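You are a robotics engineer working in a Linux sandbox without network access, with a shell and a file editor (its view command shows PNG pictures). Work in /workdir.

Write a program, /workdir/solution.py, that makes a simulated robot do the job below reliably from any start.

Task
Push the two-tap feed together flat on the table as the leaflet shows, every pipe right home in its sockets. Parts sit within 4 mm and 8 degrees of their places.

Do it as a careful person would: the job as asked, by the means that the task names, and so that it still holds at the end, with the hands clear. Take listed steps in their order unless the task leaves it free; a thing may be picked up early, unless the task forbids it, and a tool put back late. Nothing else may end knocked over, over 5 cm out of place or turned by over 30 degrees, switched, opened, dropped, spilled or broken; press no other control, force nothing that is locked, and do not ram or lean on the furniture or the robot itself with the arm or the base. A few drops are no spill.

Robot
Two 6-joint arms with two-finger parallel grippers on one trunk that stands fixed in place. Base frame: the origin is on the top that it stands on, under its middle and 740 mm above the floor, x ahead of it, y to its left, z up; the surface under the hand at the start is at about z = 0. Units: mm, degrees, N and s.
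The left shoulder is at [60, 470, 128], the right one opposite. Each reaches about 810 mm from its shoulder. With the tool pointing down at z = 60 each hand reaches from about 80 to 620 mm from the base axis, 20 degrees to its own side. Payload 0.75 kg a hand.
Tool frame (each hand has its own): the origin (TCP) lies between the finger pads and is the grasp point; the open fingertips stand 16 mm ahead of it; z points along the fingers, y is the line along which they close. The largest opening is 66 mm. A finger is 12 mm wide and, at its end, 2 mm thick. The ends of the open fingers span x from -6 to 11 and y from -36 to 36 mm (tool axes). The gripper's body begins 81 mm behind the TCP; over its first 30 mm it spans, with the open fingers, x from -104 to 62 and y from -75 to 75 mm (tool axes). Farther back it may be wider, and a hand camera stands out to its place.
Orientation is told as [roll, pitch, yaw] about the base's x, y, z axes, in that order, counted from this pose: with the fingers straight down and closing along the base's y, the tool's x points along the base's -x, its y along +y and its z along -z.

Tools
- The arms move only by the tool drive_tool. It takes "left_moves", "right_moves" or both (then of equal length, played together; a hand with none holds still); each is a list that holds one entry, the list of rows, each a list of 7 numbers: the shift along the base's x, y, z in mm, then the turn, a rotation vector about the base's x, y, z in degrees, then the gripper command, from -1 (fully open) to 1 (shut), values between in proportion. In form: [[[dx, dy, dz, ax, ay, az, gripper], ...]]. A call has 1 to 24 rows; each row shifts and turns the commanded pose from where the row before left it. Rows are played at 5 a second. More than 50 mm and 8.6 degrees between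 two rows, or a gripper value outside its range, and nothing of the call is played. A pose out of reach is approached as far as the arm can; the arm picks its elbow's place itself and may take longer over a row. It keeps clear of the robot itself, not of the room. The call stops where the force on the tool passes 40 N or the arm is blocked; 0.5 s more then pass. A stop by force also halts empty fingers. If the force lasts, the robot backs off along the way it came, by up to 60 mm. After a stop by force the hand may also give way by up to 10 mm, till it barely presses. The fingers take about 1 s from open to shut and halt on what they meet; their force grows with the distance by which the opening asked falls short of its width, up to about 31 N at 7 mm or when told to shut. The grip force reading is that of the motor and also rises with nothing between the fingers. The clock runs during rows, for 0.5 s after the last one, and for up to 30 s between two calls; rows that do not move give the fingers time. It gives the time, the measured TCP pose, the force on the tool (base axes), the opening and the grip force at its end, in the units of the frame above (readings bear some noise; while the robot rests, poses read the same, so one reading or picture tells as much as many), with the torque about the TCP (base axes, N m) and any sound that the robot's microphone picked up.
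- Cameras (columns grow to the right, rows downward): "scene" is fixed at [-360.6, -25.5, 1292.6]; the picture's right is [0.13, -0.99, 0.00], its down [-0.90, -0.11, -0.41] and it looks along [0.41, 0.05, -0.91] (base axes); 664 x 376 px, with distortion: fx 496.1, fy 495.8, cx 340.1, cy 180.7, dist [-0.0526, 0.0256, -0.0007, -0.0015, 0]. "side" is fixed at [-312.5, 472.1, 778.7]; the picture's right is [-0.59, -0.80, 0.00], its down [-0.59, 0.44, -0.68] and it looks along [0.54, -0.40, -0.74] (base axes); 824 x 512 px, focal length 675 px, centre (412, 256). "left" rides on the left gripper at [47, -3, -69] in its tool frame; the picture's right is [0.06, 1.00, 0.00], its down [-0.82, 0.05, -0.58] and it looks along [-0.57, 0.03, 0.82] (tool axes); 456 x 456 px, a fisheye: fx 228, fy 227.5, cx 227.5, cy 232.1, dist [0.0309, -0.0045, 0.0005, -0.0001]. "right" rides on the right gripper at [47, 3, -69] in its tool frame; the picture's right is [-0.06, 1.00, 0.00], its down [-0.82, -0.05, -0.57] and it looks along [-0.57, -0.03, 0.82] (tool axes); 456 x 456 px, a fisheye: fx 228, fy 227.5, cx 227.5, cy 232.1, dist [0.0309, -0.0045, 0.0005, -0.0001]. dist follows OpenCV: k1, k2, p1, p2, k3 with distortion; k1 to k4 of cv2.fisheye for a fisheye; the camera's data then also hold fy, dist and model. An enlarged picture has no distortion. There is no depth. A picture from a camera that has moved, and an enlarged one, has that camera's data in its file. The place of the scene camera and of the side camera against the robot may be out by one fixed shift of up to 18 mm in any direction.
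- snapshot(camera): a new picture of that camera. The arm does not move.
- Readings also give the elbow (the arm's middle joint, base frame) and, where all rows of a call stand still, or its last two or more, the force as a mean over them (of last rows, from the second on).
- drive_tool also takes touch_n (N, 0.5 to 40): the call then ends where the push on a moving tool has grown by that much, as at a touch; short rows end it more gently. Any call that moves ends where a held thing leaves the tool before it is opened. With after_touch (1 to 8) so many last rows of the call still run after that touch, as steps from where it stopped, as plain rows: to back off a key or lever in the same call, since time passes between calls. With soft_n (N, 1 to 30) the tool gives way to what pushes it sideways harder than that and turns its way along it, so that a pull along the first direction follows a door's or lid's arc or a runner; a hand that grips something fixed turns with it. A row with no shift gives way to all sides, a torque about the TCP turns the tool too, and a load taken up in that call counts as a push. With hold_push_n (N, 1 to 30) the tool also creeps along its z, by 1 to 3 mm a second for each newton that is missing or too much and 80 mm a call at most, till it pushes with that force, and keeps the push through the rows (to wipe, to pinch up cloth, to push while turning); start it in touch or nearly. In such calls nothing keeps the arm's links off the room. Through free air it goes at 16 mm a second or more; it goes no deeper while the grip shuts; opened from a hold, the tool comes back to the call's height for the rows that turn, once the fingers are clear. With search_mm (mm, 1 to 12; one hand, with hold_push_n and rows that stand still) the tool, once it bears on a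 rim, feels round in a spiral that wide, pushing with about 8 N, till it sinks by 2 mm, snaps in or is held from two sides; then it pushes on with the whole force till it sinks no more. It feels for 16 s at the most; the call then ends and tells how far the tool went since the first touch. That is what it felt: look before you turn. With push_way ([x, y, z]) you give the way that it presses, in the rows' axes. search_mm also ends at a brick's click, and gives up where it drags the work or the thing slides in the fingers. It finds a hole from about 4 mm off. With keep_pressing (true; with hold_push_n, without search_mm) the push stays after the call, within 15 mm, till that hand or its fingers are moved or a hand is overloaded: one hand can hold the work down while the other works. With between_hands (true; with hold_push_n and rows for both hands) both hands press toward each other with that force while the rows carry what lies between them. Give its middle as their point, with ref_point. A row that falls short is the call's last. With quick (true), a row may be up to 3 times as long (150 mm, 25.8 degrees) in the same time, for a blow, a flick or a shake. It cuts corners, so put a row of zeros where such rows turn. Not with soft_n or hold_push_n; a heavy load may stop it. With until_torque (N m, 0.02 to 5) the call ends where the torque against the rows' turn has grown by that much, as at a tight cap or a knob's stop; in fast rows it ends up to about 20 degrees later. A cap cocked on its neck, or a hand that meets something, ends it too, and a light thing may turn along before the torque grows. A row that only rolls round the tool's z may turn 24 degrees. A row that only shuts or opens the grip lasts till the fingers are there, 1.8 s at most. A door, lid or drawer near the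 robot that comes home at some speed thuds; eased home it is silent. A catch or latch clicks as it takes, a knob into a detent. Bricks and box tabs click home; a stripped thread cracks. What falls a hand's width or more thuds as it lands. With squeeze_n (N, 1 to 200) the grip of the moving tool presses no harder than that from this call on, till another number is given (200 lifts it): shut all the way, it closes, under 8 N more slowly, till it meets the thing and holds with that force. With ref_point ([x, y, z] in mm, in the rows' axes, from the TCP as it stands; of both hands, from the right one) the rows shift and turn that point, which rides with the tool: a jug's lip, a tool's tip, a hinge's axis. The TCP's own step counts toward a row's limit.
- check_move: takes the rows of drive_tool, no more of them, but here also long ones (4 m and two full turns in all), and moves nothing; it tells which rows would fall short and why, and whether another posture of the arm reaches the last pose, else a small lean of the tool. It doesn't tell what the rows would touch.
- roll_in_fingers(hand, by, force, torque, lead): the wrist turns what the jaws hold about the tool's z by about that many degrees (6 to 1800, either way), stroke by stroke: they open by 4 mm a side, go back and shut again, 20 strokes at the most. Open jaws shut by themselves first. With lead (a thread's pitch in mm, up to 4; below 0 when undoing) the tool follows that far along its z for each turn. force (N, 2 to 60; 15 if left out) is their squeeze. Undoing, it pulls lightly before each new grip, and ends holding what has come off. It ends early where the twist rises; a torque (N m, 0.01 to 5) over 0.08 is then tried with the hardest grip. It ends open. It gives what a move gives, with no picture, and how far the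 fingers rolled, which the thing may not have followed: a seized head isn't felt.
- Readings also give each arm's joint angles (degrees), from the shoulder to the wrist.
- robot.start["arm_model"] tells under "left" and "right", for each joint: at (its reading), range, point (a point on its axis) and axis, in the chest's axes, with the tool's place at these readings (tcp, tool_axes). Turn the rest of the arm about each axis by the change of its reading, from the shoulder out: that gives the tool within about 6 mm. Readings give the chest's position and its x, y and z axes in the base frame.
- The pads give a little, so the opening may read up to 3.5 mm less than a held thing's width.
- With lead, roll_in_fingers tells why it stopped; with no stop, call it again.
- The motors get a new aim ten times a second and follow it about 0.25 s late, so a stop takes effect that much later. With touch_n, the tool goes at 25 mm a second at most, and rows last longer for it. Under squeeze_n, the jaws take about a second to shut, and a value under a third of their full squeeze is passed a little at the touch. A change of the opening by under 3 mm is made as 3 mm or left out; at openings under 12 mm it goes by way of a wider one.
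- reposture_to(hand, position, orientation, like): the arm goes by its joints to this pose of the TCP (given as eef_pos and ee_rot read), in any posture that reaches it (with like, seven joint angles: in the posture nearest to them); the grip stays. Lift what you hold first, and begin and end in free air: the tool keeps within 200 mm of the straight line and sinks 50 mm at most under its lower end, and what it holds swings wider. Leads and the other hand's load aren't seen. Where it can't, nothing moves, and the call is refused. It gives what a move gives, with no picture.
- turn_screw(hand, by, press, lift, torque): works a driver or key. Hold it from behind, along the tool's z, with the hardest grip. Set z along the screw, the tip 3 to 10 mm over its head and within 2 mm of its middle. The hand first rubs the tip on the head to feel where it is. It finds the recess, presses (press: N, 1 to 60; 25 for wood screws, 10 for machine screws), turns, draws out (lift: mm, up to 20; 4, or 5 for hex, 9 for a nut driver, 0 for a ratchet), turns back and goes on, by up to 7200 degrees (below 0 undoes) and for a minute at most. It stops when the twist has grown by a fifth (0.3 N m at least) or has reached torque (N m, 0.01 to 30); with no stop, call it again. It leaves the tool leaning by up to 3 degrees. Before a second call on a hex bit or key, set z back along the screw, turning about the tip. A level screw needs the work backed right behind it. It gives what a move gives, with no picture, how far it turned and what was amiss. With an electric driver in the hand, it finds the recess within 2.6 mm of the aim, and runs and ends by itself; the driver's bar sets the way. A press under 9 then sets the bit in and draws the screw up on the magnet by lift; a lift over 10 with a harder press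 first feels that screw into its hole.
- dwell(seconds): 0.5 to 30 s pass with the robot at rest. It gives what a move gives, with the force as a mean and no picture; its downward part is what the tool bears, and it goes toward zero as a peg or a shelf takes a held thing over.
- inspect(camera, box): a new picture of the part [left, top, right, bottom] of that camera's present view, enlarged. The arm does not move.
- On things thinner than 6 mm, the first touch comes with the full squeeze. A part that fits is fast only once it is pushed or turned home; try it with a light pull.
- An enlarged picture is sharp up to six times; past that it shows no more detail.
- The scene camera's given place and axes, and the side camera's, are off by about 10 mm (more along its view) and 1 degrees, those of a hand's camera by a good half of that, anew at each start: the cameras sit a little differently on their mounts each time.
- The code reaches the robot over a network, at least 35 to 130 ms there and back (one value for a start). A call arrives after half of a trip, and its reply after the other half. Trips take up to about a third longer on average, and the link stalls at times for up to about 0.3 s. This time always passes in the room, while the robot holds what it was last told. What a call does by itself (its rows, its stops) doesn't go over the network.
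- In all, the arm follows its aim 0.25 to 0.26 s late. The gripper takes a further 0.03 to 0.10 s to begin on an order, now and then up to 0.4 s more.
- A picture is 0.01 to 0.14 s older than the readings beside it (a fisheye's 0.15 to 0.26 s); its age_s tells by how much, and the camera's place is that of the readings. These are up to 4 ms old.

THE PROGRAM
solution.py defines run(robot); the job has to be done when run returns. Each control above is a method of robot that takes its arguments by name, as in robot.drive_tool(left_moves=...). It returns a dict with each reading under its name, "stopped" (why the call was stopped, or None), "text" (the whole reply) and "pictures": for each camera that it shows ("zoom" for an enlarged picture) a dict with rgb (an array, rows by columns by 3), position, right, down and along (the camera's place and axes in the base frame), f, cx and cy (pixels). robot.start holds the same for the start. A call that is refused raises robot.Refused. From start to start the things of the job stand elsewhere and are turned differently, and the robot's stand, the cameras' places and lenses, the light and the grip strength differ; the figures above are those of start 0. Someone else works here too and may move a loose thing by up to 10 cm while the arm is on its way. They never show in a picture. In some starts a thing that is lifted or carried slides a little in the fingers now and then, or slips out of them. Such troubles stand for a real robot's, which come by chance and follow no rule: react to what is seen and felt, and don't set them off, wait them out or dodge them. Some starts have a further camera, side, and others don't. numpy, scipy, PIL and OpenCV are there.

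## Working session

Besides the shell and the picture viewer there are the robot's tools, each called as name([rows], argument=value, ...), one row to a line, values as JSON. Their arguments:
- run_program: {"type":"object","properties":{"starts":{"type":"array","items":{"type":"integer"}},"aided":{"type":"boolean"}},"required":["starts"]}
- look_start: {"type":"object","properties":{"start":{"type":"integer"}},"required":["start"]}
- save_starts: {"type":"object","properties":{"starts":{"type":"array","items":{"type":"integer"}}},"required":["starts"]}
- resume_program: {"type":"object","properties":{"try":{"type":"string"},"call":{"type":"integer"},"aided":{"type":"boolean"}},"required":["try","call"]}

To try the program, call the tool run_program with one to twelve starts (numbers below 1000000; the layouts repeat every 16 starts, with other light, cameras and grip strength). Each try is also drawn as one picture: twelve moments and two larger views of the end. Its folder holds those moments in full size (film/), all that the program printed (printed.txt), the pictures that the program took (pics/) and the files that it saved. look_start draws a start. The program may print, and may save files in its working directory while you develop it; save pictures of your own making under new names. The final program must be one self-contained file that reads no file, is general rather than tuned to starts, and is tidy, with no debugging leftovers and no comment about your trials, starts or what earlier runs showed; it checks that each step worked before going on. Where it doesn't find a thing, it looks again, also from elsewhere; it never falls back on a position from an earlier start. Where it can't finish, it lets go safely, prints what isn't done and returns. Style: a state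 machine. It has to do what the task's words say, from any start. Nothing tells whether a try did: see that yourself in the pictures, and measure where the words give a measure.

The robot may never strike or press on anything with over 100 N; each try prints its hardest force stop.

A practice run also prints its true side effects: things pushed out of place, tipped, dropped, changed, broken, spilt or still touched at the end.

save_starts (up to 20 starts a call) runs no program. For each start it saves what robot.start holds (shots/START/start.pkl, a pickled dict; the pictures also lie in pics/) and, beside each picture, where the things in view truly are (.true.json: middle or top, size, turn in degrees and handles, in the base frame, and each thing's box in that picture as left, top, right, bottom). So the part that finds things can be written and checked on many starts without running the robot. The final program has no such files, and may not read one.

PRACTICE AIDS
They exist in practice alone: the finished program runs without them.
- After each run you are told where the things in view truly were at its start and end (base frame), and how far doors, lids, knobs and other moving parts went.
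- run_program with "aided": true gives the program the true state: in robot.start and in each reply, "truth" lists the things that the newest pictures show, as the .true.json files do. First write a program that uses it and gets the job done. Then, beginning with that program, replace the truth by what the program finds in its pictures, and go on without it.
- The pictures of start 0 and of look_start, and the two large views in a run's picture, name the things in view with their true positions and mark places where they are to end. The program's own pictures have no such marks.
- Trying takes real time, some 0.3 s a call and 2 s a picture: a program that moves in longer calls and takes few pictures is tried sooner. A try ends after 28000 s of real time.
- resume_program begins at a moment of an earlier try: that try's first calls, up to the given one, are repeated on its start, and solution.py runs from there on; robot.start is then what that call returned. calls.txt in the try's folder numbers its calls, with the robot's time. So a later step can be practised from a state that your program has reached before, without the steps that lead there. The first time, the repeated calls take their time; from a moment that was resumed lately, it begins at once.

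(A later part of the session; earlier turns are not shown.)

```bash
cd /workdir; cut -c1-420 runs/003_start15/printed.txt | grep -v "^right_\|^chest" | head -90; ls runs/003_start15/pics
```

```text
t: 0.0
left_eef_pos: [395.6, 469.6, 203.6]
left_ee_rot: [0.1, 0.7, 0.0]
left_contact_force: [-0.6, -0.3, -0.2]
left_moment: [0.03, 0.04, 0.0]
left_grip_width: 66.0
left_grip_force: 0.1
left_joint angles: [0.1, -3.8, 0.0, 99.2, -0.1, 85.4, 0.1]
left_elbow: [100.0, 470.1, 431.1]
dict_keys(['stopped', 'text', 't', 'left_eef_pos', 'left_ee_rot', 'left_contact_force', 'left_moment', 'left_grip_width', 'left_grip_force', 'left_joint angles', 'left_elbow', 'right_eef_pos', 'right_ee_rot', 'right_contact_force', 'right_moment', 'right_grip_width', 'right_grip_force', 'right_joint angles', 'right_elbow', 'chest position', 'chest axes', 'truth', 'pictures', 'arm_model'])
----- a None [] ['stopped', 't', 'left_eef_pos', 'left_ee_rot', 'left_contact_force', 'left_moment', 'left_grip_width', 'left_grip_force', 'left_joint angles', 'left_elbow', 'right_eef_pos', 'right_ee_rot', 'right_contact_force', 'right_moment', 'right_grip_width', 'right_grip_force', 'right_joint angles', 'right_elbow', "left joints allow a turn about the tool's z of", 'chest position', 'chest axes', 'truth', 'pictu
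t: 1.6
left_eef_pos: [294.1, 272.9, 203.4]
left_ee_rot: [1.0, 0.0, 39.7]
left_contact_force: [-2.3, 2.4, -1.9]
left_moment: [0.02, -0.03, -0.03]
left_grip_width: 66.0
left_grip_force: 0.0
left_joint angles: [40.2, -9.2, 0.0, 105.1, -0.1, 85.1, 79.9]
left_elbow: [68.0, 463.1, 434.1]
left joints allow a turn about the tool's z of: [250.0, -90.0]
0.6875064373016357
[{'name': 'feed tee', 'centre': [322.0, -193.0, 16.0], 'size': [92.0, 63.0, 32.0], 'yaw': -155.0, 'tilt': 0, 'foot_top_z': [0.0, 32.0]}, {'name': 'long pipe', 'centre': [241.0, 60.0, 13.0], 'size': [26.0, 26.0, 100.0], 'yaw': -116.0, 'tilt': 90, 'foot_top_z': [0.0, 26.0]}, {'name': 'feed elbow', 'centre': [91.0, 82.0, 16.0], 'size': [63.0, 63.0, 32.0], 'yaw': 2.0, 'tilt': 0, 'foot_top_z': [0.0, 32.0]}, {'name': 'shor
----- b None [] 
t: 2.8
left_eef_pos: [294.2, 272.5, 203.3]
left_ee_rot: [1.0, 0.0, 39.8]
left_contact_force: [-1.7, 3.7, -1.0]
left_mean force: [-2.71, 2.37, -2.07]
left_moment: [0.04, -0.05, -0.03]
left_grip_width: 66.0
left_grip_force: 0.1
left_joint angles: [40.2, -9.1, 0.0, 105.0, -0.1, 85.1, 80.0]
left_elbow: [68.9, 463.1, 433.8]
left joints allow a turn about the tool's z of: [250.0, -90.0]
1.1853208541870117
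[294.4, 272.4, 203.4] [1.0, 0.0, 39.8]
[294.7, 271.9, 204.9] [0.9, 0.0, 39.8] [-2.6, 1.8, -3.0]
[295.1, 271.6, 206.4] [0.9, 0.0, 39.8] [-2.6, 3.7, -2.5]
[294.6, 271.8, 208.4] [1.1, 0.0, 39.8] [-2.0, 2.1, -2.9]
[295.1, 271.6, 210.6] [1.0, 0.0, 39.8] [-1.8, 1.7, -2.8]
[294.9, 271.8, 211.6] [1.1, 0.0, 39.8] [-3.1, 1.9, -2.1]
[295.6, 271.2, 215.1] [0.9, 0.0, 39.8] [-2.3, 2.1, -2.3]
[295.6, 271.2, 215.2] [0.9, 0.0, 39.8] [-0.9, 0.5, 1.4]
[296.3, 270.8, 215.1] [0.7, -0.1, 39.8] [1.1, 0.1, 2.5]
[296.1, 270.4, 213.4] [0.6, -0.1, 39.8] [1.4, -0.4, 2.3]
[296.3, 270.4, 211.1] [0.6, -0.1, 39.8] [0.8, 0.7, 1.1]
[296.3, 270.4, 209.6] [0.6, -0.1, 39.8] [-0.4, -0.2, 2.2]
[295.7, 270.9, 206.4] [0.7, -0.1, 39.8] [0.8, -1.1, 2.2]
6.397945165634155
{'stopped': None, 'text': 'every row is in reach', 'every row is in reach': '', 'truth': [{'name': 'feed tee', 'centre': [322.0, -193.0, 16.0], 'size': [92.0, 63.0, 32.0], 'yaw': -155.0, 'tilt': 0, 'foot_top_z': [0.0, 32.0]}, {'name': 'long pipe', 'centre': [241.0, 60.0, 13.0], 'size': [26.0, 26.0, 100.0], 'yaw': -116.0, 'tilt': 90, 'foot_top_z': [0.0, 26.0]}, {'name': 'feed elbow', 'centre': [91.0, 82.0, 16.0], 'siz
{'stopped': None, 'text': 'left hand would fall short: row 1 (row 1: joint 6 at its end (1 is at the shoulder); short by 59.0 mm and 61.0 degrees; another posture of the arm reaches the last pose)', 'left hand would fall short': 'row 1 (row 1: joint 6 at its end (1 is at the shoulder); short by 59.0 mm and 61.0 degrees; another posture of the arm reaches the last pose)', 'truth': [{'name': 'feed tee', 'centre': [322.
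----- dwell None [] 
t: 15.9
left_eef_pos: [295.7, 270.9, 206.1]
left_ee_rot: [0.7, -0.1, 39.8]
left_contact_force: [-0.3, 0.4, 1.5]
left_mean force: [-0.52, 0.09, 1.32]
left_moment: [0.09, 0.1, 0.0]
left_grip_width: 66.0
left_grip_force: 0.0
left_joint angles: [40.3, -8.9, 0.0, 104.2, -0.1, 85.4, 80.1]
left_elbow: [68.8, 462.0, 433.9]
7.263848304748535
----- snap None ['left'] 
taken
7.8755269050598145
----- insp None ['zoom'] 
2.62 times; it has an f, cx and cy of its own
8.393921852111816
{'position': array([261.4, 237.5, 274.8]), 'right': array([-0.6848,  0.7286,  0.0113]), 'down': array([0.5997, 0.5547, 0.5768]), 'along': array([ 0.414 ,  0.4017, -0.8169]), 'f': 596.9, 'cx': 236.1, 'cy': 405.2, 'age_s': 0.2, 'rgb': (456, 456, 3)}
000_left.json
000_left.png
000_right.json
000_right.png
000_scene.json
000_scene.png
000_side.json
000_side.png
021_left.json
021_left.png
022_zoom.json
022_zoom.png
```

View /workdir/runs/003_start15/film.png

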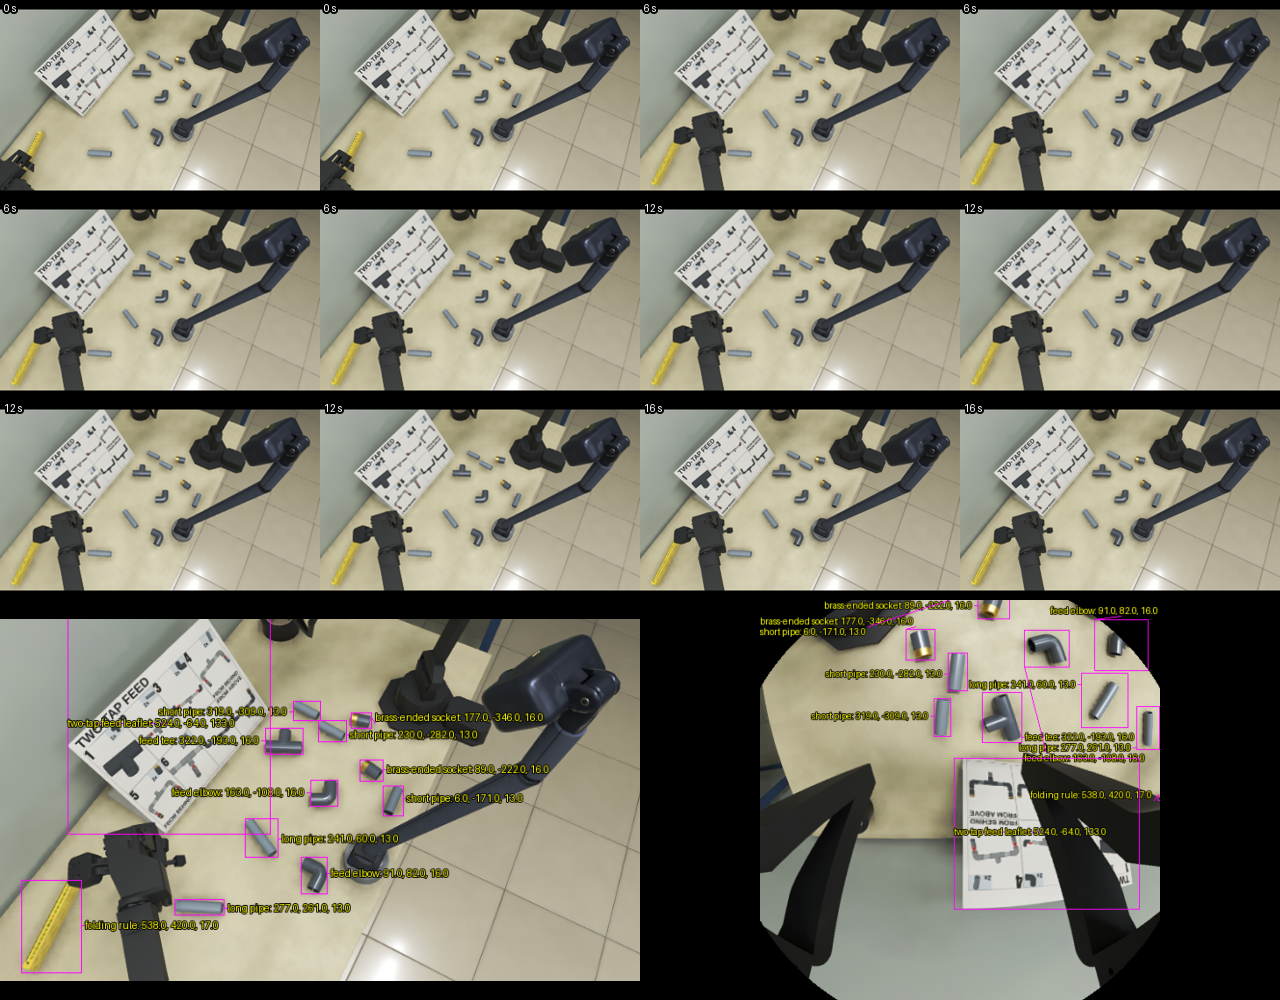

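```bash
mkdir -p /workdir/src; cd /workdir; cat > src/kin.py <<'E'
import numpy as np
from scipy.spatial.transform import Rotation
HANDS=('left','right')
SIDE={'left':1.0,'right':-1.0}
DOWN=np.diag([-1.0,1.0,-1.0])
def rot(v):
    return Rotation.from_rotvec(np.radians(v)).as_matrix()
def rotvec(R):
    return np.degrees(Rotation.from_matrix(R).as_rotvec())
def Rx(a): return rot([a,0,0])
def Ry(a): return rot([0,a,0])
def Rz(a): return rot([0,0,a])
def wrap(a,p=360.0): return (a+p/2)%p-p/2
def unit(a): return np.array([np.cos(np.radians(a)),np.sin(np.radians(a)),0.0])
def tool_R(facing,lean):
    """camera side looks toward heading `facing`; fingers point forward (toward facing) by lean"""
    return Rz(facing)@Ry(-lean)@np.diag([1.0,-1.0,-1.0])
def read_pose(r,h):
    return np.array(r[h+'_eef_pos'],float), Rotation.from_euler('xyz',r[h+'_ee_rot'],degrees=True).as_matrix()@DOWN
def to_rpy(R):
    return Rotation.from_matrix(R@DOWN).as_euler('xyz',degrees=True)
R0=np.array([[0,0,1.],[0,1,0],[-1,0,0]])
UP=np.array([59.55,0,300.0]); FORE=300.0; TOOL=200.0
LIM=np.array([[-175,175],[-104,70],[2,178],[-175,175],[-105,126],[-175,175]],float)
def q6(r,h):
    q=r[h+'_joint angles']; return np.array(q[:2]+q[3:],float)
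def fk(h,q):
    s=-SIDE[h]; S=np.array([60,470*SIDE[h],128.0])
    A=Rz(s*q[0]); E=S+A@Ry(q[1])@UP
    B=A@Ry(q[1]+q[2]-90); W=E+B[:,0]*FORE
    C=B@Rx(s*q[3])@Ry(q[4])@Rx(s*q[5])
    return W+C[:,0]*TOOL, C@R0, E, W
def ik(h,p,R):
    s=-SIDE[h]; S=np.array([60,470*SIDE[h],128.0])
    W=p-TOOL*R[:,2]-S
    hd=np.degrees(np.arctan2(W[1],W[0])); r=np.hypot(W[0],W[1]); d=np.hypot(r,W[2]); L=np.linalg.norm(UP)
    c=(L*L+d*d-FORE**2)/(2*L*d)
    if abs(c)>1: return None
    el=np.arctan2(W[2],r)+np.arccos(c)
    j2=90-np.degrees(el)-np.degrees(np.arctan2(UP[0],UP[2]))
    pitch=-np.degrees(np.arctan2(W[2]-L*np.sin(el),r-L*np.cos(el)))
    M=(Rz(hd)@Ry(pitch)).T@R@R0.T
    a,b,c=Rotation.from_matrix(M).as_euler('XYX',degrees=True)
    return np.array([s*hd,j2,pitch-j2+90,s*a,b,s*c])
E
cat > /tmp/t.py <<'E'
import sys; sys.path.insert(0,'/workdir/src')
from kin import *
import pickle
np.set_printoptions(precision=1,suppress=True)
for s in (0,5,13):
    d=pickle.load(open(f'/workdir/shots/{s}/start.pkl','rb'))
    for h in HANDS:
        p,R=read_pose(d,h); q=q6(d,h); f=fk(h,q)
        print(f[0]-p, rotvec(f[1]@R.T), ik(h,p,R)-q)
for x,y in ((200,0),(250,0),(200,100),(200,-100)):
  for a in (90,70,45,20,0,-20,-45,-70):
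    # joint axis heading a (from right hand to left hand)
    c=np.array([x,y,20.])
    print(x,y,a, ik('left',c+40*unit(a),tool_R(a+180,25)), ik('right',c-40*unit(a),tool_R(a,25)))
E
python3 /tmp/t.py
```

```text
[-0.1  0.  -0.3] [0.1 0.  0. ] [-0. -0. -0.  0.  0. -0.]
[-0.1  0.1 -0.5] [0.1 0.1 0.1] [ 0.   0.  -0.1 -0.2  0.1  0.1]
[-0.3 -0.1 -0.3] [-0.   0.1 -0.1] [-0.  -0.  -0.1 -0.  -0.   0.1]
[-0.4  0.3 -0.5] [0.1 0.1 0.1] [-0.   0.  -0.1 -0.1  0.   0. ]
[-0.2  0.2 -0.5] [ 0.1  0.1 -0. ] [ 0.   0.  -0.2 -0.1  0.   0. ]
[ 0.  -0.  -0.6] [-0.   0.1 -0. ] [ 0.  -0.1 -0.  -0.  -0.  -0. ]
200 0 90 [ 67.9  17.2 113.6  20.2  27.3 141.7] [ 67.9  17.2 113.6  20.2  27.3 141.7]
200 0 70 [ 62.6  20.8 107.6  30.2  38.1 110.8] [  74.6   16.2  115.1   -4.8   23.8 -171.5]
200 0 45 [59.2 28.  95.1 30.2 54.5 86.8] [  82.3   19.   110.5  -27.8   33.2 -121.6]
200 0 20 [59.  37.1 78.6 26.  71.3 69. ] [ 86.9  25.4  99.7 -31.   49.  -93.7]
200 0 0 [60.6 45.3 63.3 21.7 84.7 56.1] [ 88.1  32.1  87.7 -28.5  62.4 -78. ]
200 0 -20 [63.4 54.2 46.1 17.  98.  43. ] [ 87.4  39.8  73.6 -24.6  75.9 -64.5]
200 0 -45 None [ 84.7  50.4  53.4 -19.   92.6 -48.4]
200 0 -70 None [ 80.6  63.6  27.8 -12.8 110.3 -31.6]
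250 0 90 [ 61.2  20.3 108.3  23.1  31.2 133.4] [ 61.2  20.3 108.3  23.1  31.2 133.4]
250 0 70 [ 56.6  24.6 101.1  29.9  42.9 106.5] [ 67.3  18.6 111.2   2.6  25.2 175.2]
250 0 45 [53.9 32.5 87.  28.9 59.8 84.3] [  75.1   20.5  108.1  -23.8   31.7 -131.8]
250 0 20 [54.3 42.4 68.7 24.6 77.3 67. ] [  80.3   26.2   98.2  -30.2   46.8 -100.4]
250 0 0 [56.2 51.9 50.7 20.6 91.9 54.3] [ 82.1  32.8  86.4 -28.8  60.4 -83.6]
250 0 -20 [ 59.1  65.4  24.2  16.4 109.6  42. ] [ 81.9  40.7  71.9 -25.4  74.5 -69.7]
250 0 -45 None [ 79.6  52.4  49.7 -20.4  92.6 -53.6]
250 0 -70 None None
200 100 90 [ 60.3   4.  133.6  31.7  23.5 123.1] [ 72.6  31.6  88.7  12.3  36.4 154.1]
200 100 70 [ 54.2   8.4 127.4  37.1  35.4  95.2] [  77.9   31.    89.8   -5.8   34.6 -168.1]
200 100 45 [ 51.   15.7 116.   33.   50.5  74.2] [  83.8   34.6   83.2  -22.2   44.5 -127.6]
200 100 20 [ 51.9  23.6 102.8  26.4  64.4  58. ] [  87.5   42.8   68.   -26.3   61.8 -101.4]
200 100 0 [54.4 29.6 92.2 20.9 74.4 45.9] [ 88.4  53.2  48.  -25.5  79.2 -86.6]
200 100 -20 [58.1 34.8 82.8 15.2 82.8 33.4] None
200 100 -45 [63.5 39.5 74.1  7.7 90.2 16.9] None
200 100 -70 [69.4 41.2 71.  -0.2 92.8 -0.5] None
200 -100 90 [ 72.6  31.6  88.7  12.3  36.4 154.1] [ 60.3   4.  133.6  31.7  23.5 123.1]
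200 -100 70 [ 68.   35.2  82.   23.1  46.  124.3] [ 68.9   2.3 136.    1.6  16.7 177.5]
200 -100 45 [64.7 43.9 65.9 26.3 63.8 99.2] [  79.6    4.7  132.8  -33.9   25.5 -116.8]
200 -100 20 [64.  59.2 36.4 24.9 87.4 82.2] [ 86.   10.7 123.8 -36.3  40.7 -87.1]
200 -100 0 None [ 87.6  16.8 114.1 -32.1  52.6 -71.8]
200 -100 -20 None [ 86.8  23.1 103.5 -26.8  63.7 -58.9]
200 -100 -45 None [ 83.5  30.6  90.4 -19.9  76.  -43.7]
200 -100 -70 None [ 78.7  36.7  79.3 -12.7  85.8 -27.9]
```

```bash
cd /workdir
cat > src/dev.py <<'E'
import sys,pickle,os
from kin import *
import cv2
np.set_printoptions(precision=1,suppress=True,linewidth=200)
class Rig:
    def __init__(s,robot,grip=None):
        s.robot=robot; s.r=robot.start
        s.cmd={h:read_pose(s.r,h) for h in HANDS}
        s.grip=grip or {h:-1.0 for h in HANDS}
        s.log=[]
    def pose(s,h): return read_pose(s.r,h)
    def rows(s,h,p,R,n,g):
        p0,R0_=s.cmd[h]
        return [list((p-p0)/n)+list(rotvec(R@R0_.T)/n)+[g]]*n
    def go(s,step=40,turn=8,grip={},still=0,**t):
        kw={k:v for k,v in t.items() if k not in HANDS}; t={k:v for k,v in t.items() if k in HANDS}
        s.grip.update(grip)
        n=1
        for h,(p,R) in t.items():
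            n=max(n,int(np.ceil(np.linalg.norm(p-s.cmd[h][0])/step)),int(np.ceil(np.linalg.norm(rotvec(R@s.cmd[h][1].T))/turn)))
        for h in grip: t.setdefault(h,s.cmd[h])
        rows={h:s.rows(h,np.array(p,float),R,n,s.grip[h])+[[0]*6+[s.grip[h]]]*still for h,(p,R) in t.items()}
        for i in range(0,n+still,24):
            s.r=s.robot.drive_tool(**{h+'_moves':[[[float(x) for x in q] for q in rows[h][i:i+24]]] for h in t},**kw)
            if s.r['stopped']:
                print('STOPPED',s.r['stopped'])
                for h in t: s.cmd[h]=s.pose(h)
                return s.r
        for h,(p,R) in t.items(): s.cmd[h]=(np.array(p,float),R)
        return s.r
    def shift(s,**t):
        return s.go(**{k:((s.cmd[k][0]+np.array(v,float),s.cmd[k][1]) if k in HANDS else v) for k,v in t.items()})
    def say(s,tag,hands=HANDS):
        r=s.r
        for h in hands:
            p,R=s.pose(h)
            print(tag,h[0],'p',p,'dp',p-s.cmd[h][0],'dR',rotvec(R@s.cmd[h][1].T),'F',np.array(r.get(h+'_mean force',r[h+'_contact_force'])),'M',r[h+'_moment'],'w',r[h+'_grip_width'],r[h+'_grip_force'])
        ex=[l for l in r['text'].split('\n') if not l.startswith(('left_','right_','t:','chest','left joints','right joints'))]
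        if ex: print('   ',ex)
    def snap(s,cam,box=None):
        z=s.robot.snapshot(camera=cam) if box is None else s.robot.inspect(camera=cam,box=box)
        pic=z['pictures']['zoom' if box else cam]
        s.truth=z.get('truth')
        s.log.append(dict(cam=cam,box=box,pic=pic,truth=s.truth,r={k:v for k,v in s.r.items() if k not in('pictures','truth')}))
        return pic
    def save(s,name='log.pkl'): pickle.dump(s.log,open(name,'wb'))
    def find(s,name,near,truth=None):
        c=[t for t in (truth or s.truth) if name in t['name']]
        return min(c,key=lambda t:np.linalg.norm(np.array(t['centre'][:2])-near[:2]))
def brief(t): return f"{t['name']} {t['centre']} yaw {t['yaw']} tilt {t['tilt']} z {t['foot_top_z']}"
def box_at(pic,p,half):
    d=np.array(p)-pic['position']; u=pic['f']*(d@pic['right'])/(d@pic['along'])+pic['cx']; v=pic['f']*(d@pic['down'])/(d@pic['along'])+pic['cy']
    w=half*pic['f']/(d@pic['along']); H,W=pic['rgb'].shape[:2]
    return [int(max(0,u-w)),int(max(0,v-w*H/W)),int(min(W,u+w)),int(min(H,v+w*H/W))]
E
cat > solution.py <<'E'
import sys; sys.path.insert(0,'/workdir/src')
from dev import *
def run(robot):
    g=Rig(robot); P=robot.start['pictures']
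    g.go(left=(np.array([230,200,200.]),tool_R(180,0)),right=(np.array([230,-200,200.]),tool_R(180,0))); g.say('a')
    g.snap('left'); g.snap('right')
    g.go(left=(np.array([230,150,150.]),tool_R(270,0)),right=(np.array([230,-150,150.]),tool_R(90,0))); g.say('b')
    g.snap('left'); g.snap('right')
    g.go(left=(np.array([230,80,100.]),tool_R(270,25)),right=(np.array([230,-80,100.]),tool_R(90,25))); g.say('c')
    g.snap('left'); g.snap('right')
    for d in (60,50,45,40,35,30,25,20,15):
        print(d, robot.check_move(left_moves=[[[0,d-80,0,0,0,0,-1]]],right_moves=[[[0,80-d,0,0,0,0,-1]]])['text'])
    g.go(left=(np.array([230,45,100.]),tool_R(270,25)),right=(np.array([230,-45,100.]),tool_R(90,25)),step=10); g.say('d')
    g.snap('left'); g.snap('right')
    for c in ('scene','side'):
        g.snap(c); g.snap(c,box_at(P[c],[230,0,170],260)); g.snap(c,box_at(P[c],[230,0,160],120))
    g.save()
E
```

```text
(no output)
```

run_program(starts=[15], aided=true)

```text
start 15: the program ran to its end; ended at 11 s after 27 calls; force stops 0; side effects: none; picture: runs/004_start15/film.png
truly, at the start (base frame, mm): feed tee middle [322.0, -193.0, 16.0], turned -155.0 degrees; long pipe middle [241.0, 60.0, 13.0], turned -116.0 degrees; feed elbow middle [91.0, 82.0, 16.0], turned 2.0 degrees; short pipe middle [230.0, -282.0, 13.0], turned -95.0 degrees; brass-ended socket middle [89.0, -222.0, 16.0], turned -104.0 degrees; long pipe middle [277.0, 261.0, 13.0], turned -66.0 degrees; feed elbow middle [163.0, -108.0, 16.0], turned -63.0 degrees; short pipe middle [319.0, -309.0, 13.0], turned -95.0 degrees; brass-ended socket middle [177.0, -346.0, 16.0], turned -78.0 degrees; short pipe middle [6.0, -171.0, 13.0], turned -146.0 degrees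; folding rule middle [538.0, 420.0, 17.0], turned -78.0 degrees; two-tap feed leaflet middle [524.0, -64.0, 133.0], turned -95.0 degrees
truly, at the end (base frame, mm): feed tee middle [322.0, -193.0, 16.0], turned -155.0 degrees; long pipe middle [241.0, 60.0, 13.0], turned -116.0 degrees; feed elbow middle [91.0, 82.0, 16.0], turned 2.0 degrees; short pipe middle [230.0, -282.0, 13.0], turned -95.0 degrees; brass-ended socket middle [89.0, -222.0, 16.0], turned -104.0 degrees; long pipe middle [277.0, 261.0, 13.0], turned -66.0 degrees; feed elbow middle [163.0, -108.0, 16.0], turned -63.0 degrees; short pipe middle [319.0, -309.0, 13.0], turned -95.0 degrees; brass-ended socket middle [177.0, -346.0, 16.0], turned -78.0 degrees; short pipe middle [6.0, -171.0, 13.0], turned -146.0 degrees; two-tap feed leaflet middle [524.0, -64.0, 133.0], turned -95.0 degrees
a l p [228.5 203.1 199.4] dp [-1.5  3.1 -0.6] dR [ 1.  -0.3  0. ] F [-1.5  3.1 -1.4] M [0.06, 0.13, -0.02] w 66.0 0.0
a r p [ 229.8 -202.2  203.3] dp [-0.2 -2.2  3.3] dR [-0.1 -0.2  0.2] F [0.8 1.  3.2] M [-0.05, 0.08, -0.03] w 66.0 0.1
b l p [229.8 154.5 149.6] dp [-0.2  4.5 -0.4] dR [ 2.2  0.7 -0.1] F [-2.3  4.1 -0.6] M [0.15, 0.04, -0.01] w 66.0 0.0
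b r p [ 228.1 -154.5  148.7] dp [-1.9 -4.5 -1.3] dR [-1.5  0.1  0.2] F [-1.9 -4.3 -0.9] M [-0.09, 0.05, -0.03] w 66.0 0.1
c l p [230.4  81.2 102. ] dp [0.4 1.2 2. ] dR [ 1.6  0.3 -0. ] F [ 0.4 -1.6  2. ] M [0.15, 0.02, -0.05] w 66.0 0.0
c r p [228.1 -80.9 100.9] dp [-1.9 -0.9  0.9] dR [-1.3 -0.3  0.1] F [0.1 0.3 2. ] M [-0.08, 0.02, 0.04] w 66.0 0.1
60 every row is in reach
50 every row is in reach
45 every row is in reach
40 every row is in reach
35 every row is in reach
30 every row is in reach
25 every row is in reach
20 every row is in reach
15 every row is in reach
d l p [229.9  48.8  97.8] dp [-0.1  3.8 -2.2] dR [1.7 0.5 0.2] F [-2.7  4.3 -1.5] M [-0.13, -0.04, 0.06] w 66.0 0.0
d r p [228.3 -49.9  96.3] dp [-1.7 -4.9 -3.7] dR [-1.3  0.1 -0.3] F [-2.2 -5.  -0.1] M [0.09, -0.06, -0.05] w 66.0 0.1
```

```bash
cd /workdir; ls runs/004_start15 runs/004_start15/pics | grep -v json; cat > src/mont.py <<'E'
import sys,cv2,numpy as np
def mont(ims,cols,out,scale=1.0):
    ims=[cv2.resize(i,None,fx=scale,fy=scale,interpolation=cv2.INTER_CUBIC if scale>1 else cv2.INTER_AREA) for i in ims]
    H=max(i.shape[0] for i in ims); W=max(i.shape[1] for i in ims)
    rows=(len(ims)+cols-1)//cols
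    m=np.zeros((rows*H,cols*W,3),np.uint8)
    for k,i in enumerate(ims): m[k//cols*H:k//cols*H+i.shape[0],k%cols*W:k%cols*W+i.shape[1]]=i
    cv2.imwrite(out,m)
if __name__=='__main__':
    out,cols,scale=sys.argv[1:4]
    mont([cv2.imread(f) for f in sys.argv[4:]],int(cols),out,float(scale))
E
python3 - <<'E'
import sys; sys.path.insert(0,'/workdir/src')
from mont import *; import pickle
L=pickle.load(open('/workdir/runs/004_start15/log.pkl','rb'))
g=lambda i:(255*(L[i]['pic']['rgb'][...,::-1]/255.)**0.6).astype(np.uint8)
mont([g(i) for i in (9,10,12,13)],2,'/workdir/tmp/a.png')
mont([L[i]['pic']['rgb'][...,::-1] for i in range(2,8)],3,'/workdir/tmp/b.png')
E
```

```text
runs/004_start15:
calls.txt
film
film.png
log.pkl
pics
printed.txt
solution.py

runs/004_start15/pics:
000_left.png
000_right.png
000_scene.png
000_side.png
002_left.png
003_right.png
006_left.png
007_right.png
009_left.png
010_right.png
021_left.png
022_right.png
024_scene.png
025_zoom.png
026_zoom.png
027_side.png
028_zoom.png
029_zoom.png
```

View /workdir/tmp/a.png

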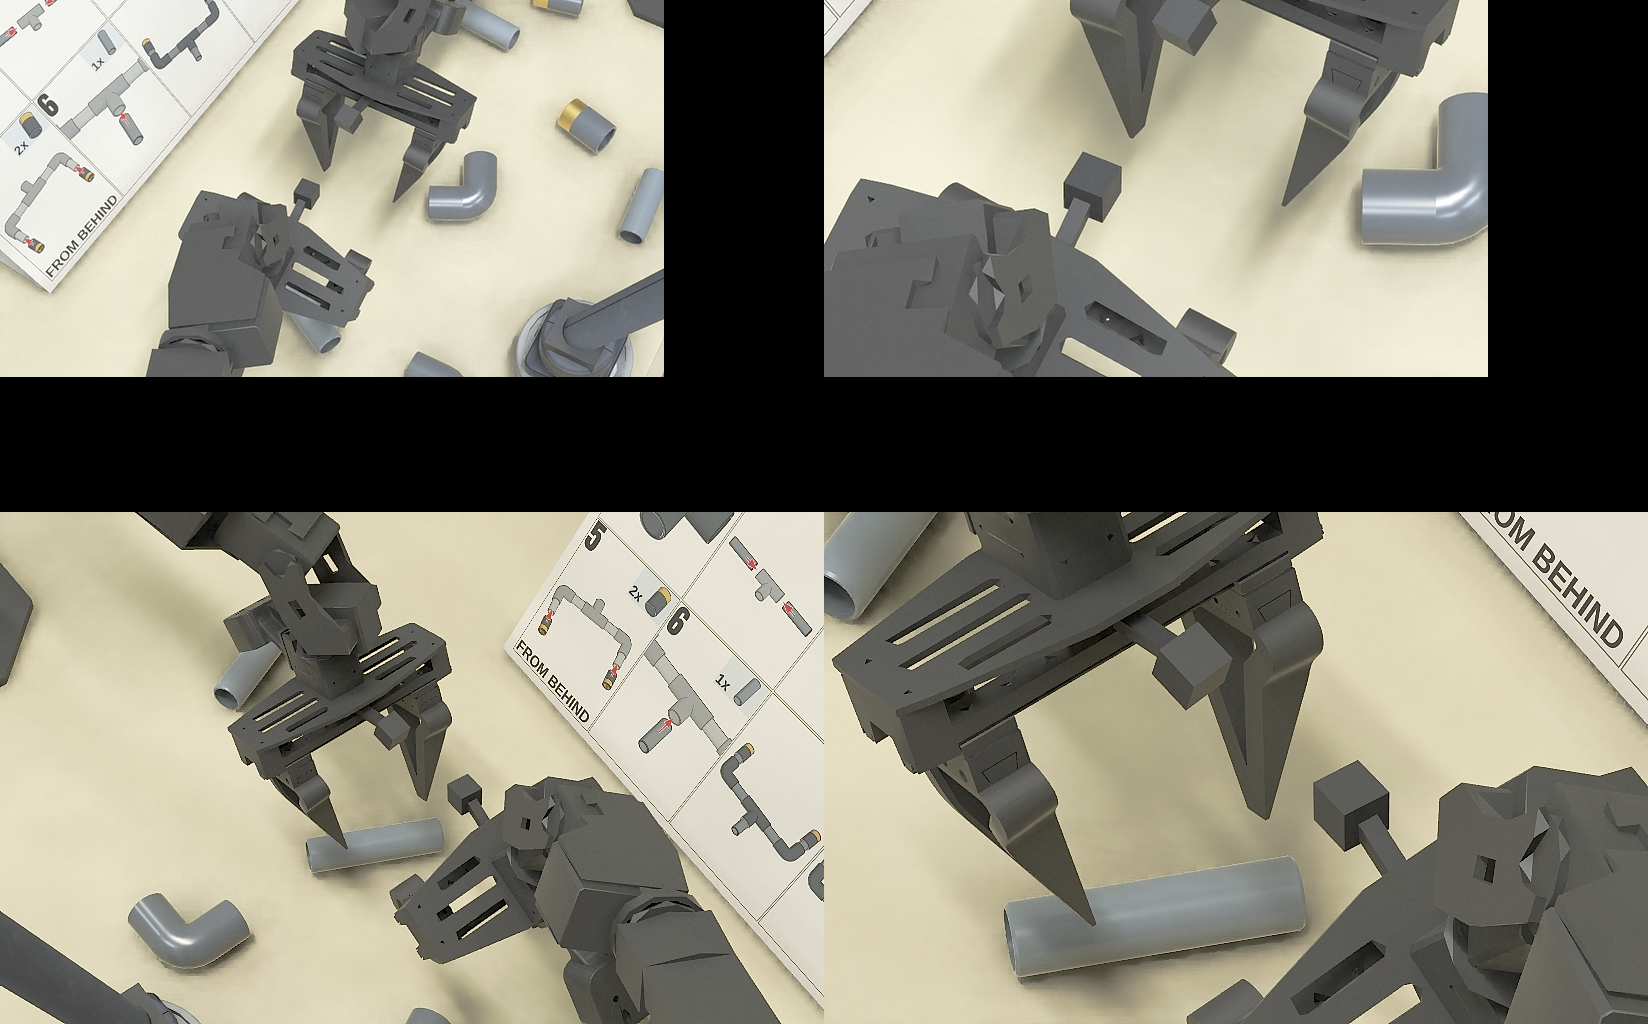

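View /workdir/tmp/b.png

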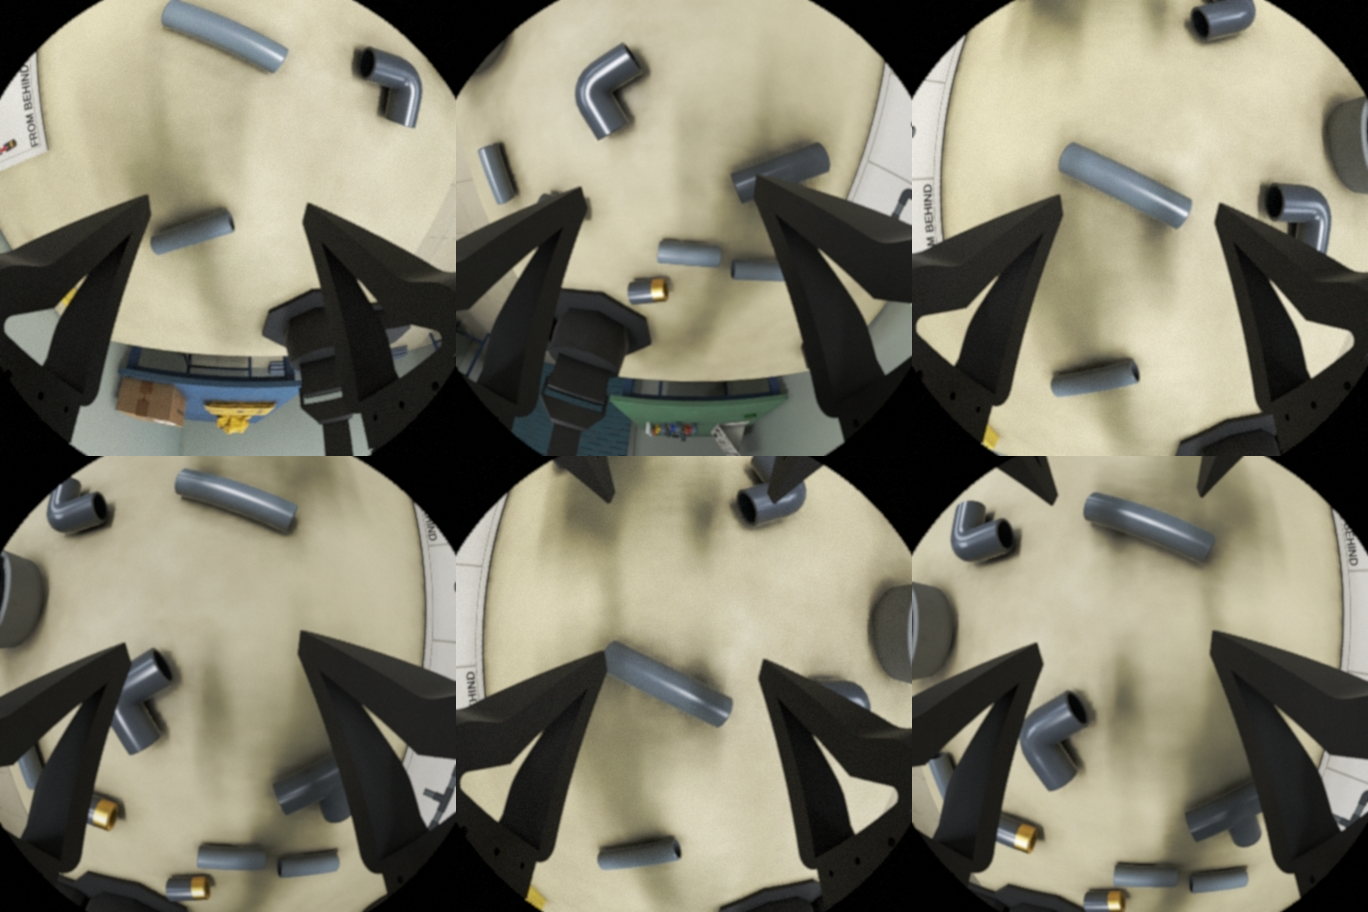

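```bash
cd /workdir; cat > solution.py <<'E'
import sys; sys.path.insert(0,'/workdir/src')
from dev import *
def settle(g,n=2,**t):
    g.go(**t)
    for i in range(n):
        g.shift(**{h:t[h][0]-g.pose(h)[0] for h in t})
def run(robot):
    g=Rig(robot); P=robot.start['pictures']
    pipe=np.array([241,60,0.])-10*unit(154); tee=np.array([315.7,-179.4,0])-31*unit(205)
    up=lambda z:np.array([0,0,z])
    g.go(left=(pipe+up(150),tool_R(154,0)),right=(tee+up(150),tool_R(205,0)))
    g.go(left=(pipe+up(70),tool_R(154,25)),right=(tee+up(70),tool_R(205,0))); g.say('a')
    g.snap('left'); g.snap('right')
    settle(g,1,left=(pipe+up(40),tool_R(154,25)),right=(tee+up(40),tool_R(205,0))); g.say('b')
    g.snap('left'); g.snap('right')
    for h in HANDS:
        for i in range(12):
            g.shift(**{h:[0,0,-3]},still=2); g.say('down',[h])
            if g.r[h+'_mean force'][2]>8: break
        g.snap(h)
        z=g.pose(h)[0][2]
        for i in range(12):
            g.shift(**{h:[0,0,3]},still=2); g.say('up',[h])
            if g.pose(h)[0][2]>z+2.5: break
    g.go(grip={'left':1,'right':1},still=6); g.say('shut')
    g.snap('left'); g.snap('right'); g.snap('side')
    print(brief(g.find('long',pipe)),brief(g.find('tee',tee)))
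    g.shift(left=[0,0,45],right=[0,0,45]); g.say('lift'); g.snap('side')
    print(brief(g.find('long',pipe)),brief(g.find('tee',tee)))
    L=np.array([260,75,0.]); R=np.array([260,-80,0.])
    g.go(left=(L+up(65),tool_R(270,25)),right=(R+up(65),tool_R(90,0))); g.say('moved'); g.snap('side')
    print(brief(g.find('long',L)),brief(g.find('tee',R)))
    g.go(left=(L+up(26),tool_R(270,25)),right=(R+up(24),tool_R(90,0)),step=15); g.say('low'); g.snap('side')
    print(brief(g.find('long',L)),brief(g.find('tee',R)))
    g.snap('left'); g.snap('right'); g.snap('left',[140,40,320,220]); g.snap('right',[140,0,320,180])
    g.snap('side',box_at(P['side'],[260,0,20],70))
    print(g.cmd)
    g.save()
E
```

```text
(no output)
```

run_program(starts=[15], aided=true)

```text
start 15: the program ran to its end; ended at 54 s after 55 calls; force stops 0; side effects: br tee is still touched; br arm is still touched; picture: runs/005_start15/film.png
truly, at the start (base frame, mm): feed tee middle [322.0, -193.0, 16.0], turned -155.0 degrees; long pipe middle [241.0, 60.0, 13.0], turned -116.0 degrees; feed elbow middle [91.0, 82.0, 16.0], turned 2.0 degrees; short pipe middle [230.0, -282.0, 13.0], turned -95.0 degrees; brass-ended socket middle [89.0, -222.0, 16.0], turned -104.0 degrees; long pipe middle [277.0, 261.0, 13.0], turned -66.0 degrees; feed elbow middle [163.0, -108.0, 16.0], turned -63.0 degrees; short pipe middle [319.0, -309.0, 13.0], turned -95.0 degrees; brass-ended socket middle [177.0, -346.0, 16.0], turned -78.0 degrees; short pipe middle [6.0, -171.0, 13.0], turned -146.0 degrees; folding rule middle [538.0, 420.0, 17.0], turned -78.0 degrees; two-tap feed leaflet middle [524.0, -64.0, 133.0], turned -95.0 degrees
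truly, at the end (base frame, mm): feed tee middle [237.0, -52.0, 24.0], turned 91.0 degrees; long pipe middle [257.0, 66.0, 17.0], turned -3.0 degrees; feed elbow middle [91.0, 82.0, 16.0], turned 2.0 degrees; short pipe middle [230.0, -282.0, 13.0], turned -95.0 degrees; brass-ended socket middle [89.0, -222.0, 16.0], turned -104.0 degrees; long pipe middle [277.0, 261.0, 13.0], turned -66.0 degrees; feed elbow middle [163.0, -108.0, 16.0], turned -63.0 degrees; short pipe middle [319.0, -309.0, 13.0], turned -95.0 degrees; brass-ended socket middle [177.0, -346.0, 16.0], turned -78.0 degrees; short pipe middle [6.0, -171.0, 13.0], turned -146.0 degrees; two-tap feed leaflet middle [524.0, -64.0, 133.0], turned -95.0 degrees; folding rule middle [538.0, 420.0, 17.0], turned -78.0 degrees
.5] F [-0.6 -0.7 11.1] M [-0.38, -0.02, -0.11] w 66.0 0.1
up r p [ 343.6 -165.4   15.2] dp [-1.3 -1.4 -0.5] dR [ 0.4  0.1 -0.2] F [0.1 0.7 4.7] M [-0.08, -0.09, -0.02] w 65.8 0.0
up r p [ 342.1 -166.8   15.2] dp [-2.8 -2.8 -3.5] dR [0.1 0.4 0.1] F [ 0.5  0.4 -0.7] M [0.07, -0.11, -0.01] w 66.0 0.1
up r p [ 341.1 -167.9   15.3] dp [-3.8 -3.9 -6.4] dR [-0.3  0.7  0.1] F [ 0.5  0.4 -1.5] M [0.05, -0.12, 0.02] w 66.0 0.1
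up r p [ 340.1 -168.9   15.7] dp [-4.8 -4.9 -9. ] dR [-0.6  1.   0.1] F [-0.3 -0.1 -2. ] M [0.08, -0.09, 0.04] w 66.0 0.0
up r p [ 339.5 -169.8   16.1] dp [ -5.4  -5.8 -11.6] dR [-0.8  1.3  0.1] F [ 0.3  0.8 -3.4] M [0.07, -0.1, 0.04] w 66.0 0.1
up r p [ 339.1 -169.8   18.6] dp [ -5.8  -5.8 -12.1] dR [-0.9  1.3  0.1] F [ 0.3  0.2 -3.6] M [0.07, -0.1, 0.02] w 66.0 0.1
shut l p [248.6  57.7  25.6] dp [-0.2  3.5 -6.2] dR [ 0.9 -0.1  0.1] F [ 0.5 -0.8 -0.1] M [0.01, 0.01, -0.01] w 24.4 33.2
shut r p [ 340.4 -169.3   20.9] dp [-4.5 -5.3 -9.8] dR [-0.8  1.  -0.1] F [ 2.2  2.1 -0.7] M [-0.13, 0.02, 0.04] w 31.3 33.5
long pipe [241.0, 60.0, 13.0] yaw -118.0 tilt 90 z [0.0, 26.0] feed tee [319.0, -191.0, 17.0] yaw -154.0 tilt 1 z [0.0, 34.0]
lift l p [248.5  58.5  61.3] dp [ -0.3   4.3 -15.5] dR [ 1.9  0.3 -0. ] F [-1.1 -0.8 -2.8] M [-0.13, -0.14, 0.0] w 24.4 33.2
lift r p [ 339.8 -168.9   62.9] dp [ -5.1  -4.9 -12.8] dR [-0.9  1.1  0. ] F [ 0.5  0.  -4. ] M [0.1, -0.1, 0.01] w 31.3 32.8
long pipe [241.0, 61.0, 49.0] yaw -118.0 tilt 91 z [35.0, 63.0] feed tee [318.0, -192.0, 59.0] yaw -154.0 tilt 1 z [42.0, 76.0]
moved l p [259.2  77.5  57.1] dp [-0.8  2.5 -7.9] dR [ 2.5  1.3 -0.3] F [ 3.6 -4.6 -1. ] M [0.08, 0.16, -0.01] w 24.4 33.2
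moved r p [257.2 -84.4  62.5] dp [-2.8 -4.4 -2.5] dR [-1.4  0.  -0.1] F [-1.6 -5.4 -0.5] M [0.05, 0.01, -0.01] w 31.3 33.1
long pipe [257.0, 66.0, 46.0] yaw -3.0 tilt 89 z [32.0, 61.0] feed tee [235.0, -55.0, 61.0] yaw 91.0 tilt 4 z [43.0, 80.0]
low l p [260.4  77.5  28.5] dp [0.4 2.5 2.5] dR [1.4 0.3 0.1] F [ 0.6 -1.3  2. ] M [0.13, 0.06, -0.04] w 24.4 32.8
low r p [258.6 -82.1  25.3] dp [-1.4 -2.1  1.3] dR [-1.  -0.3 -0.2] F [0.  1.1 1.2] M [-0.08, 0.09, -0.01] w 31.3 33.3
long pipe [257.0, 66.0, 18.0] yaw -3.0 tilt 90 z [4.0, 31.0] feed tee [237.0, -52.0, 24.0] yaw 91.0 tilt 4 z [5.0, 42.0]
{'left': (array([260.,  75.,  26.]), array([[-0. , -1. , -0. ],
       [-0.9,  0. , -0.4],
       [ 0.4,  0. , -0.9]])), 'right': (array([260., -80.,  24.]), array([[ 0.,  1.,  0.],
       [ 1., -0.,  0.],
       [ 0.,  0., -1.]]))}
```

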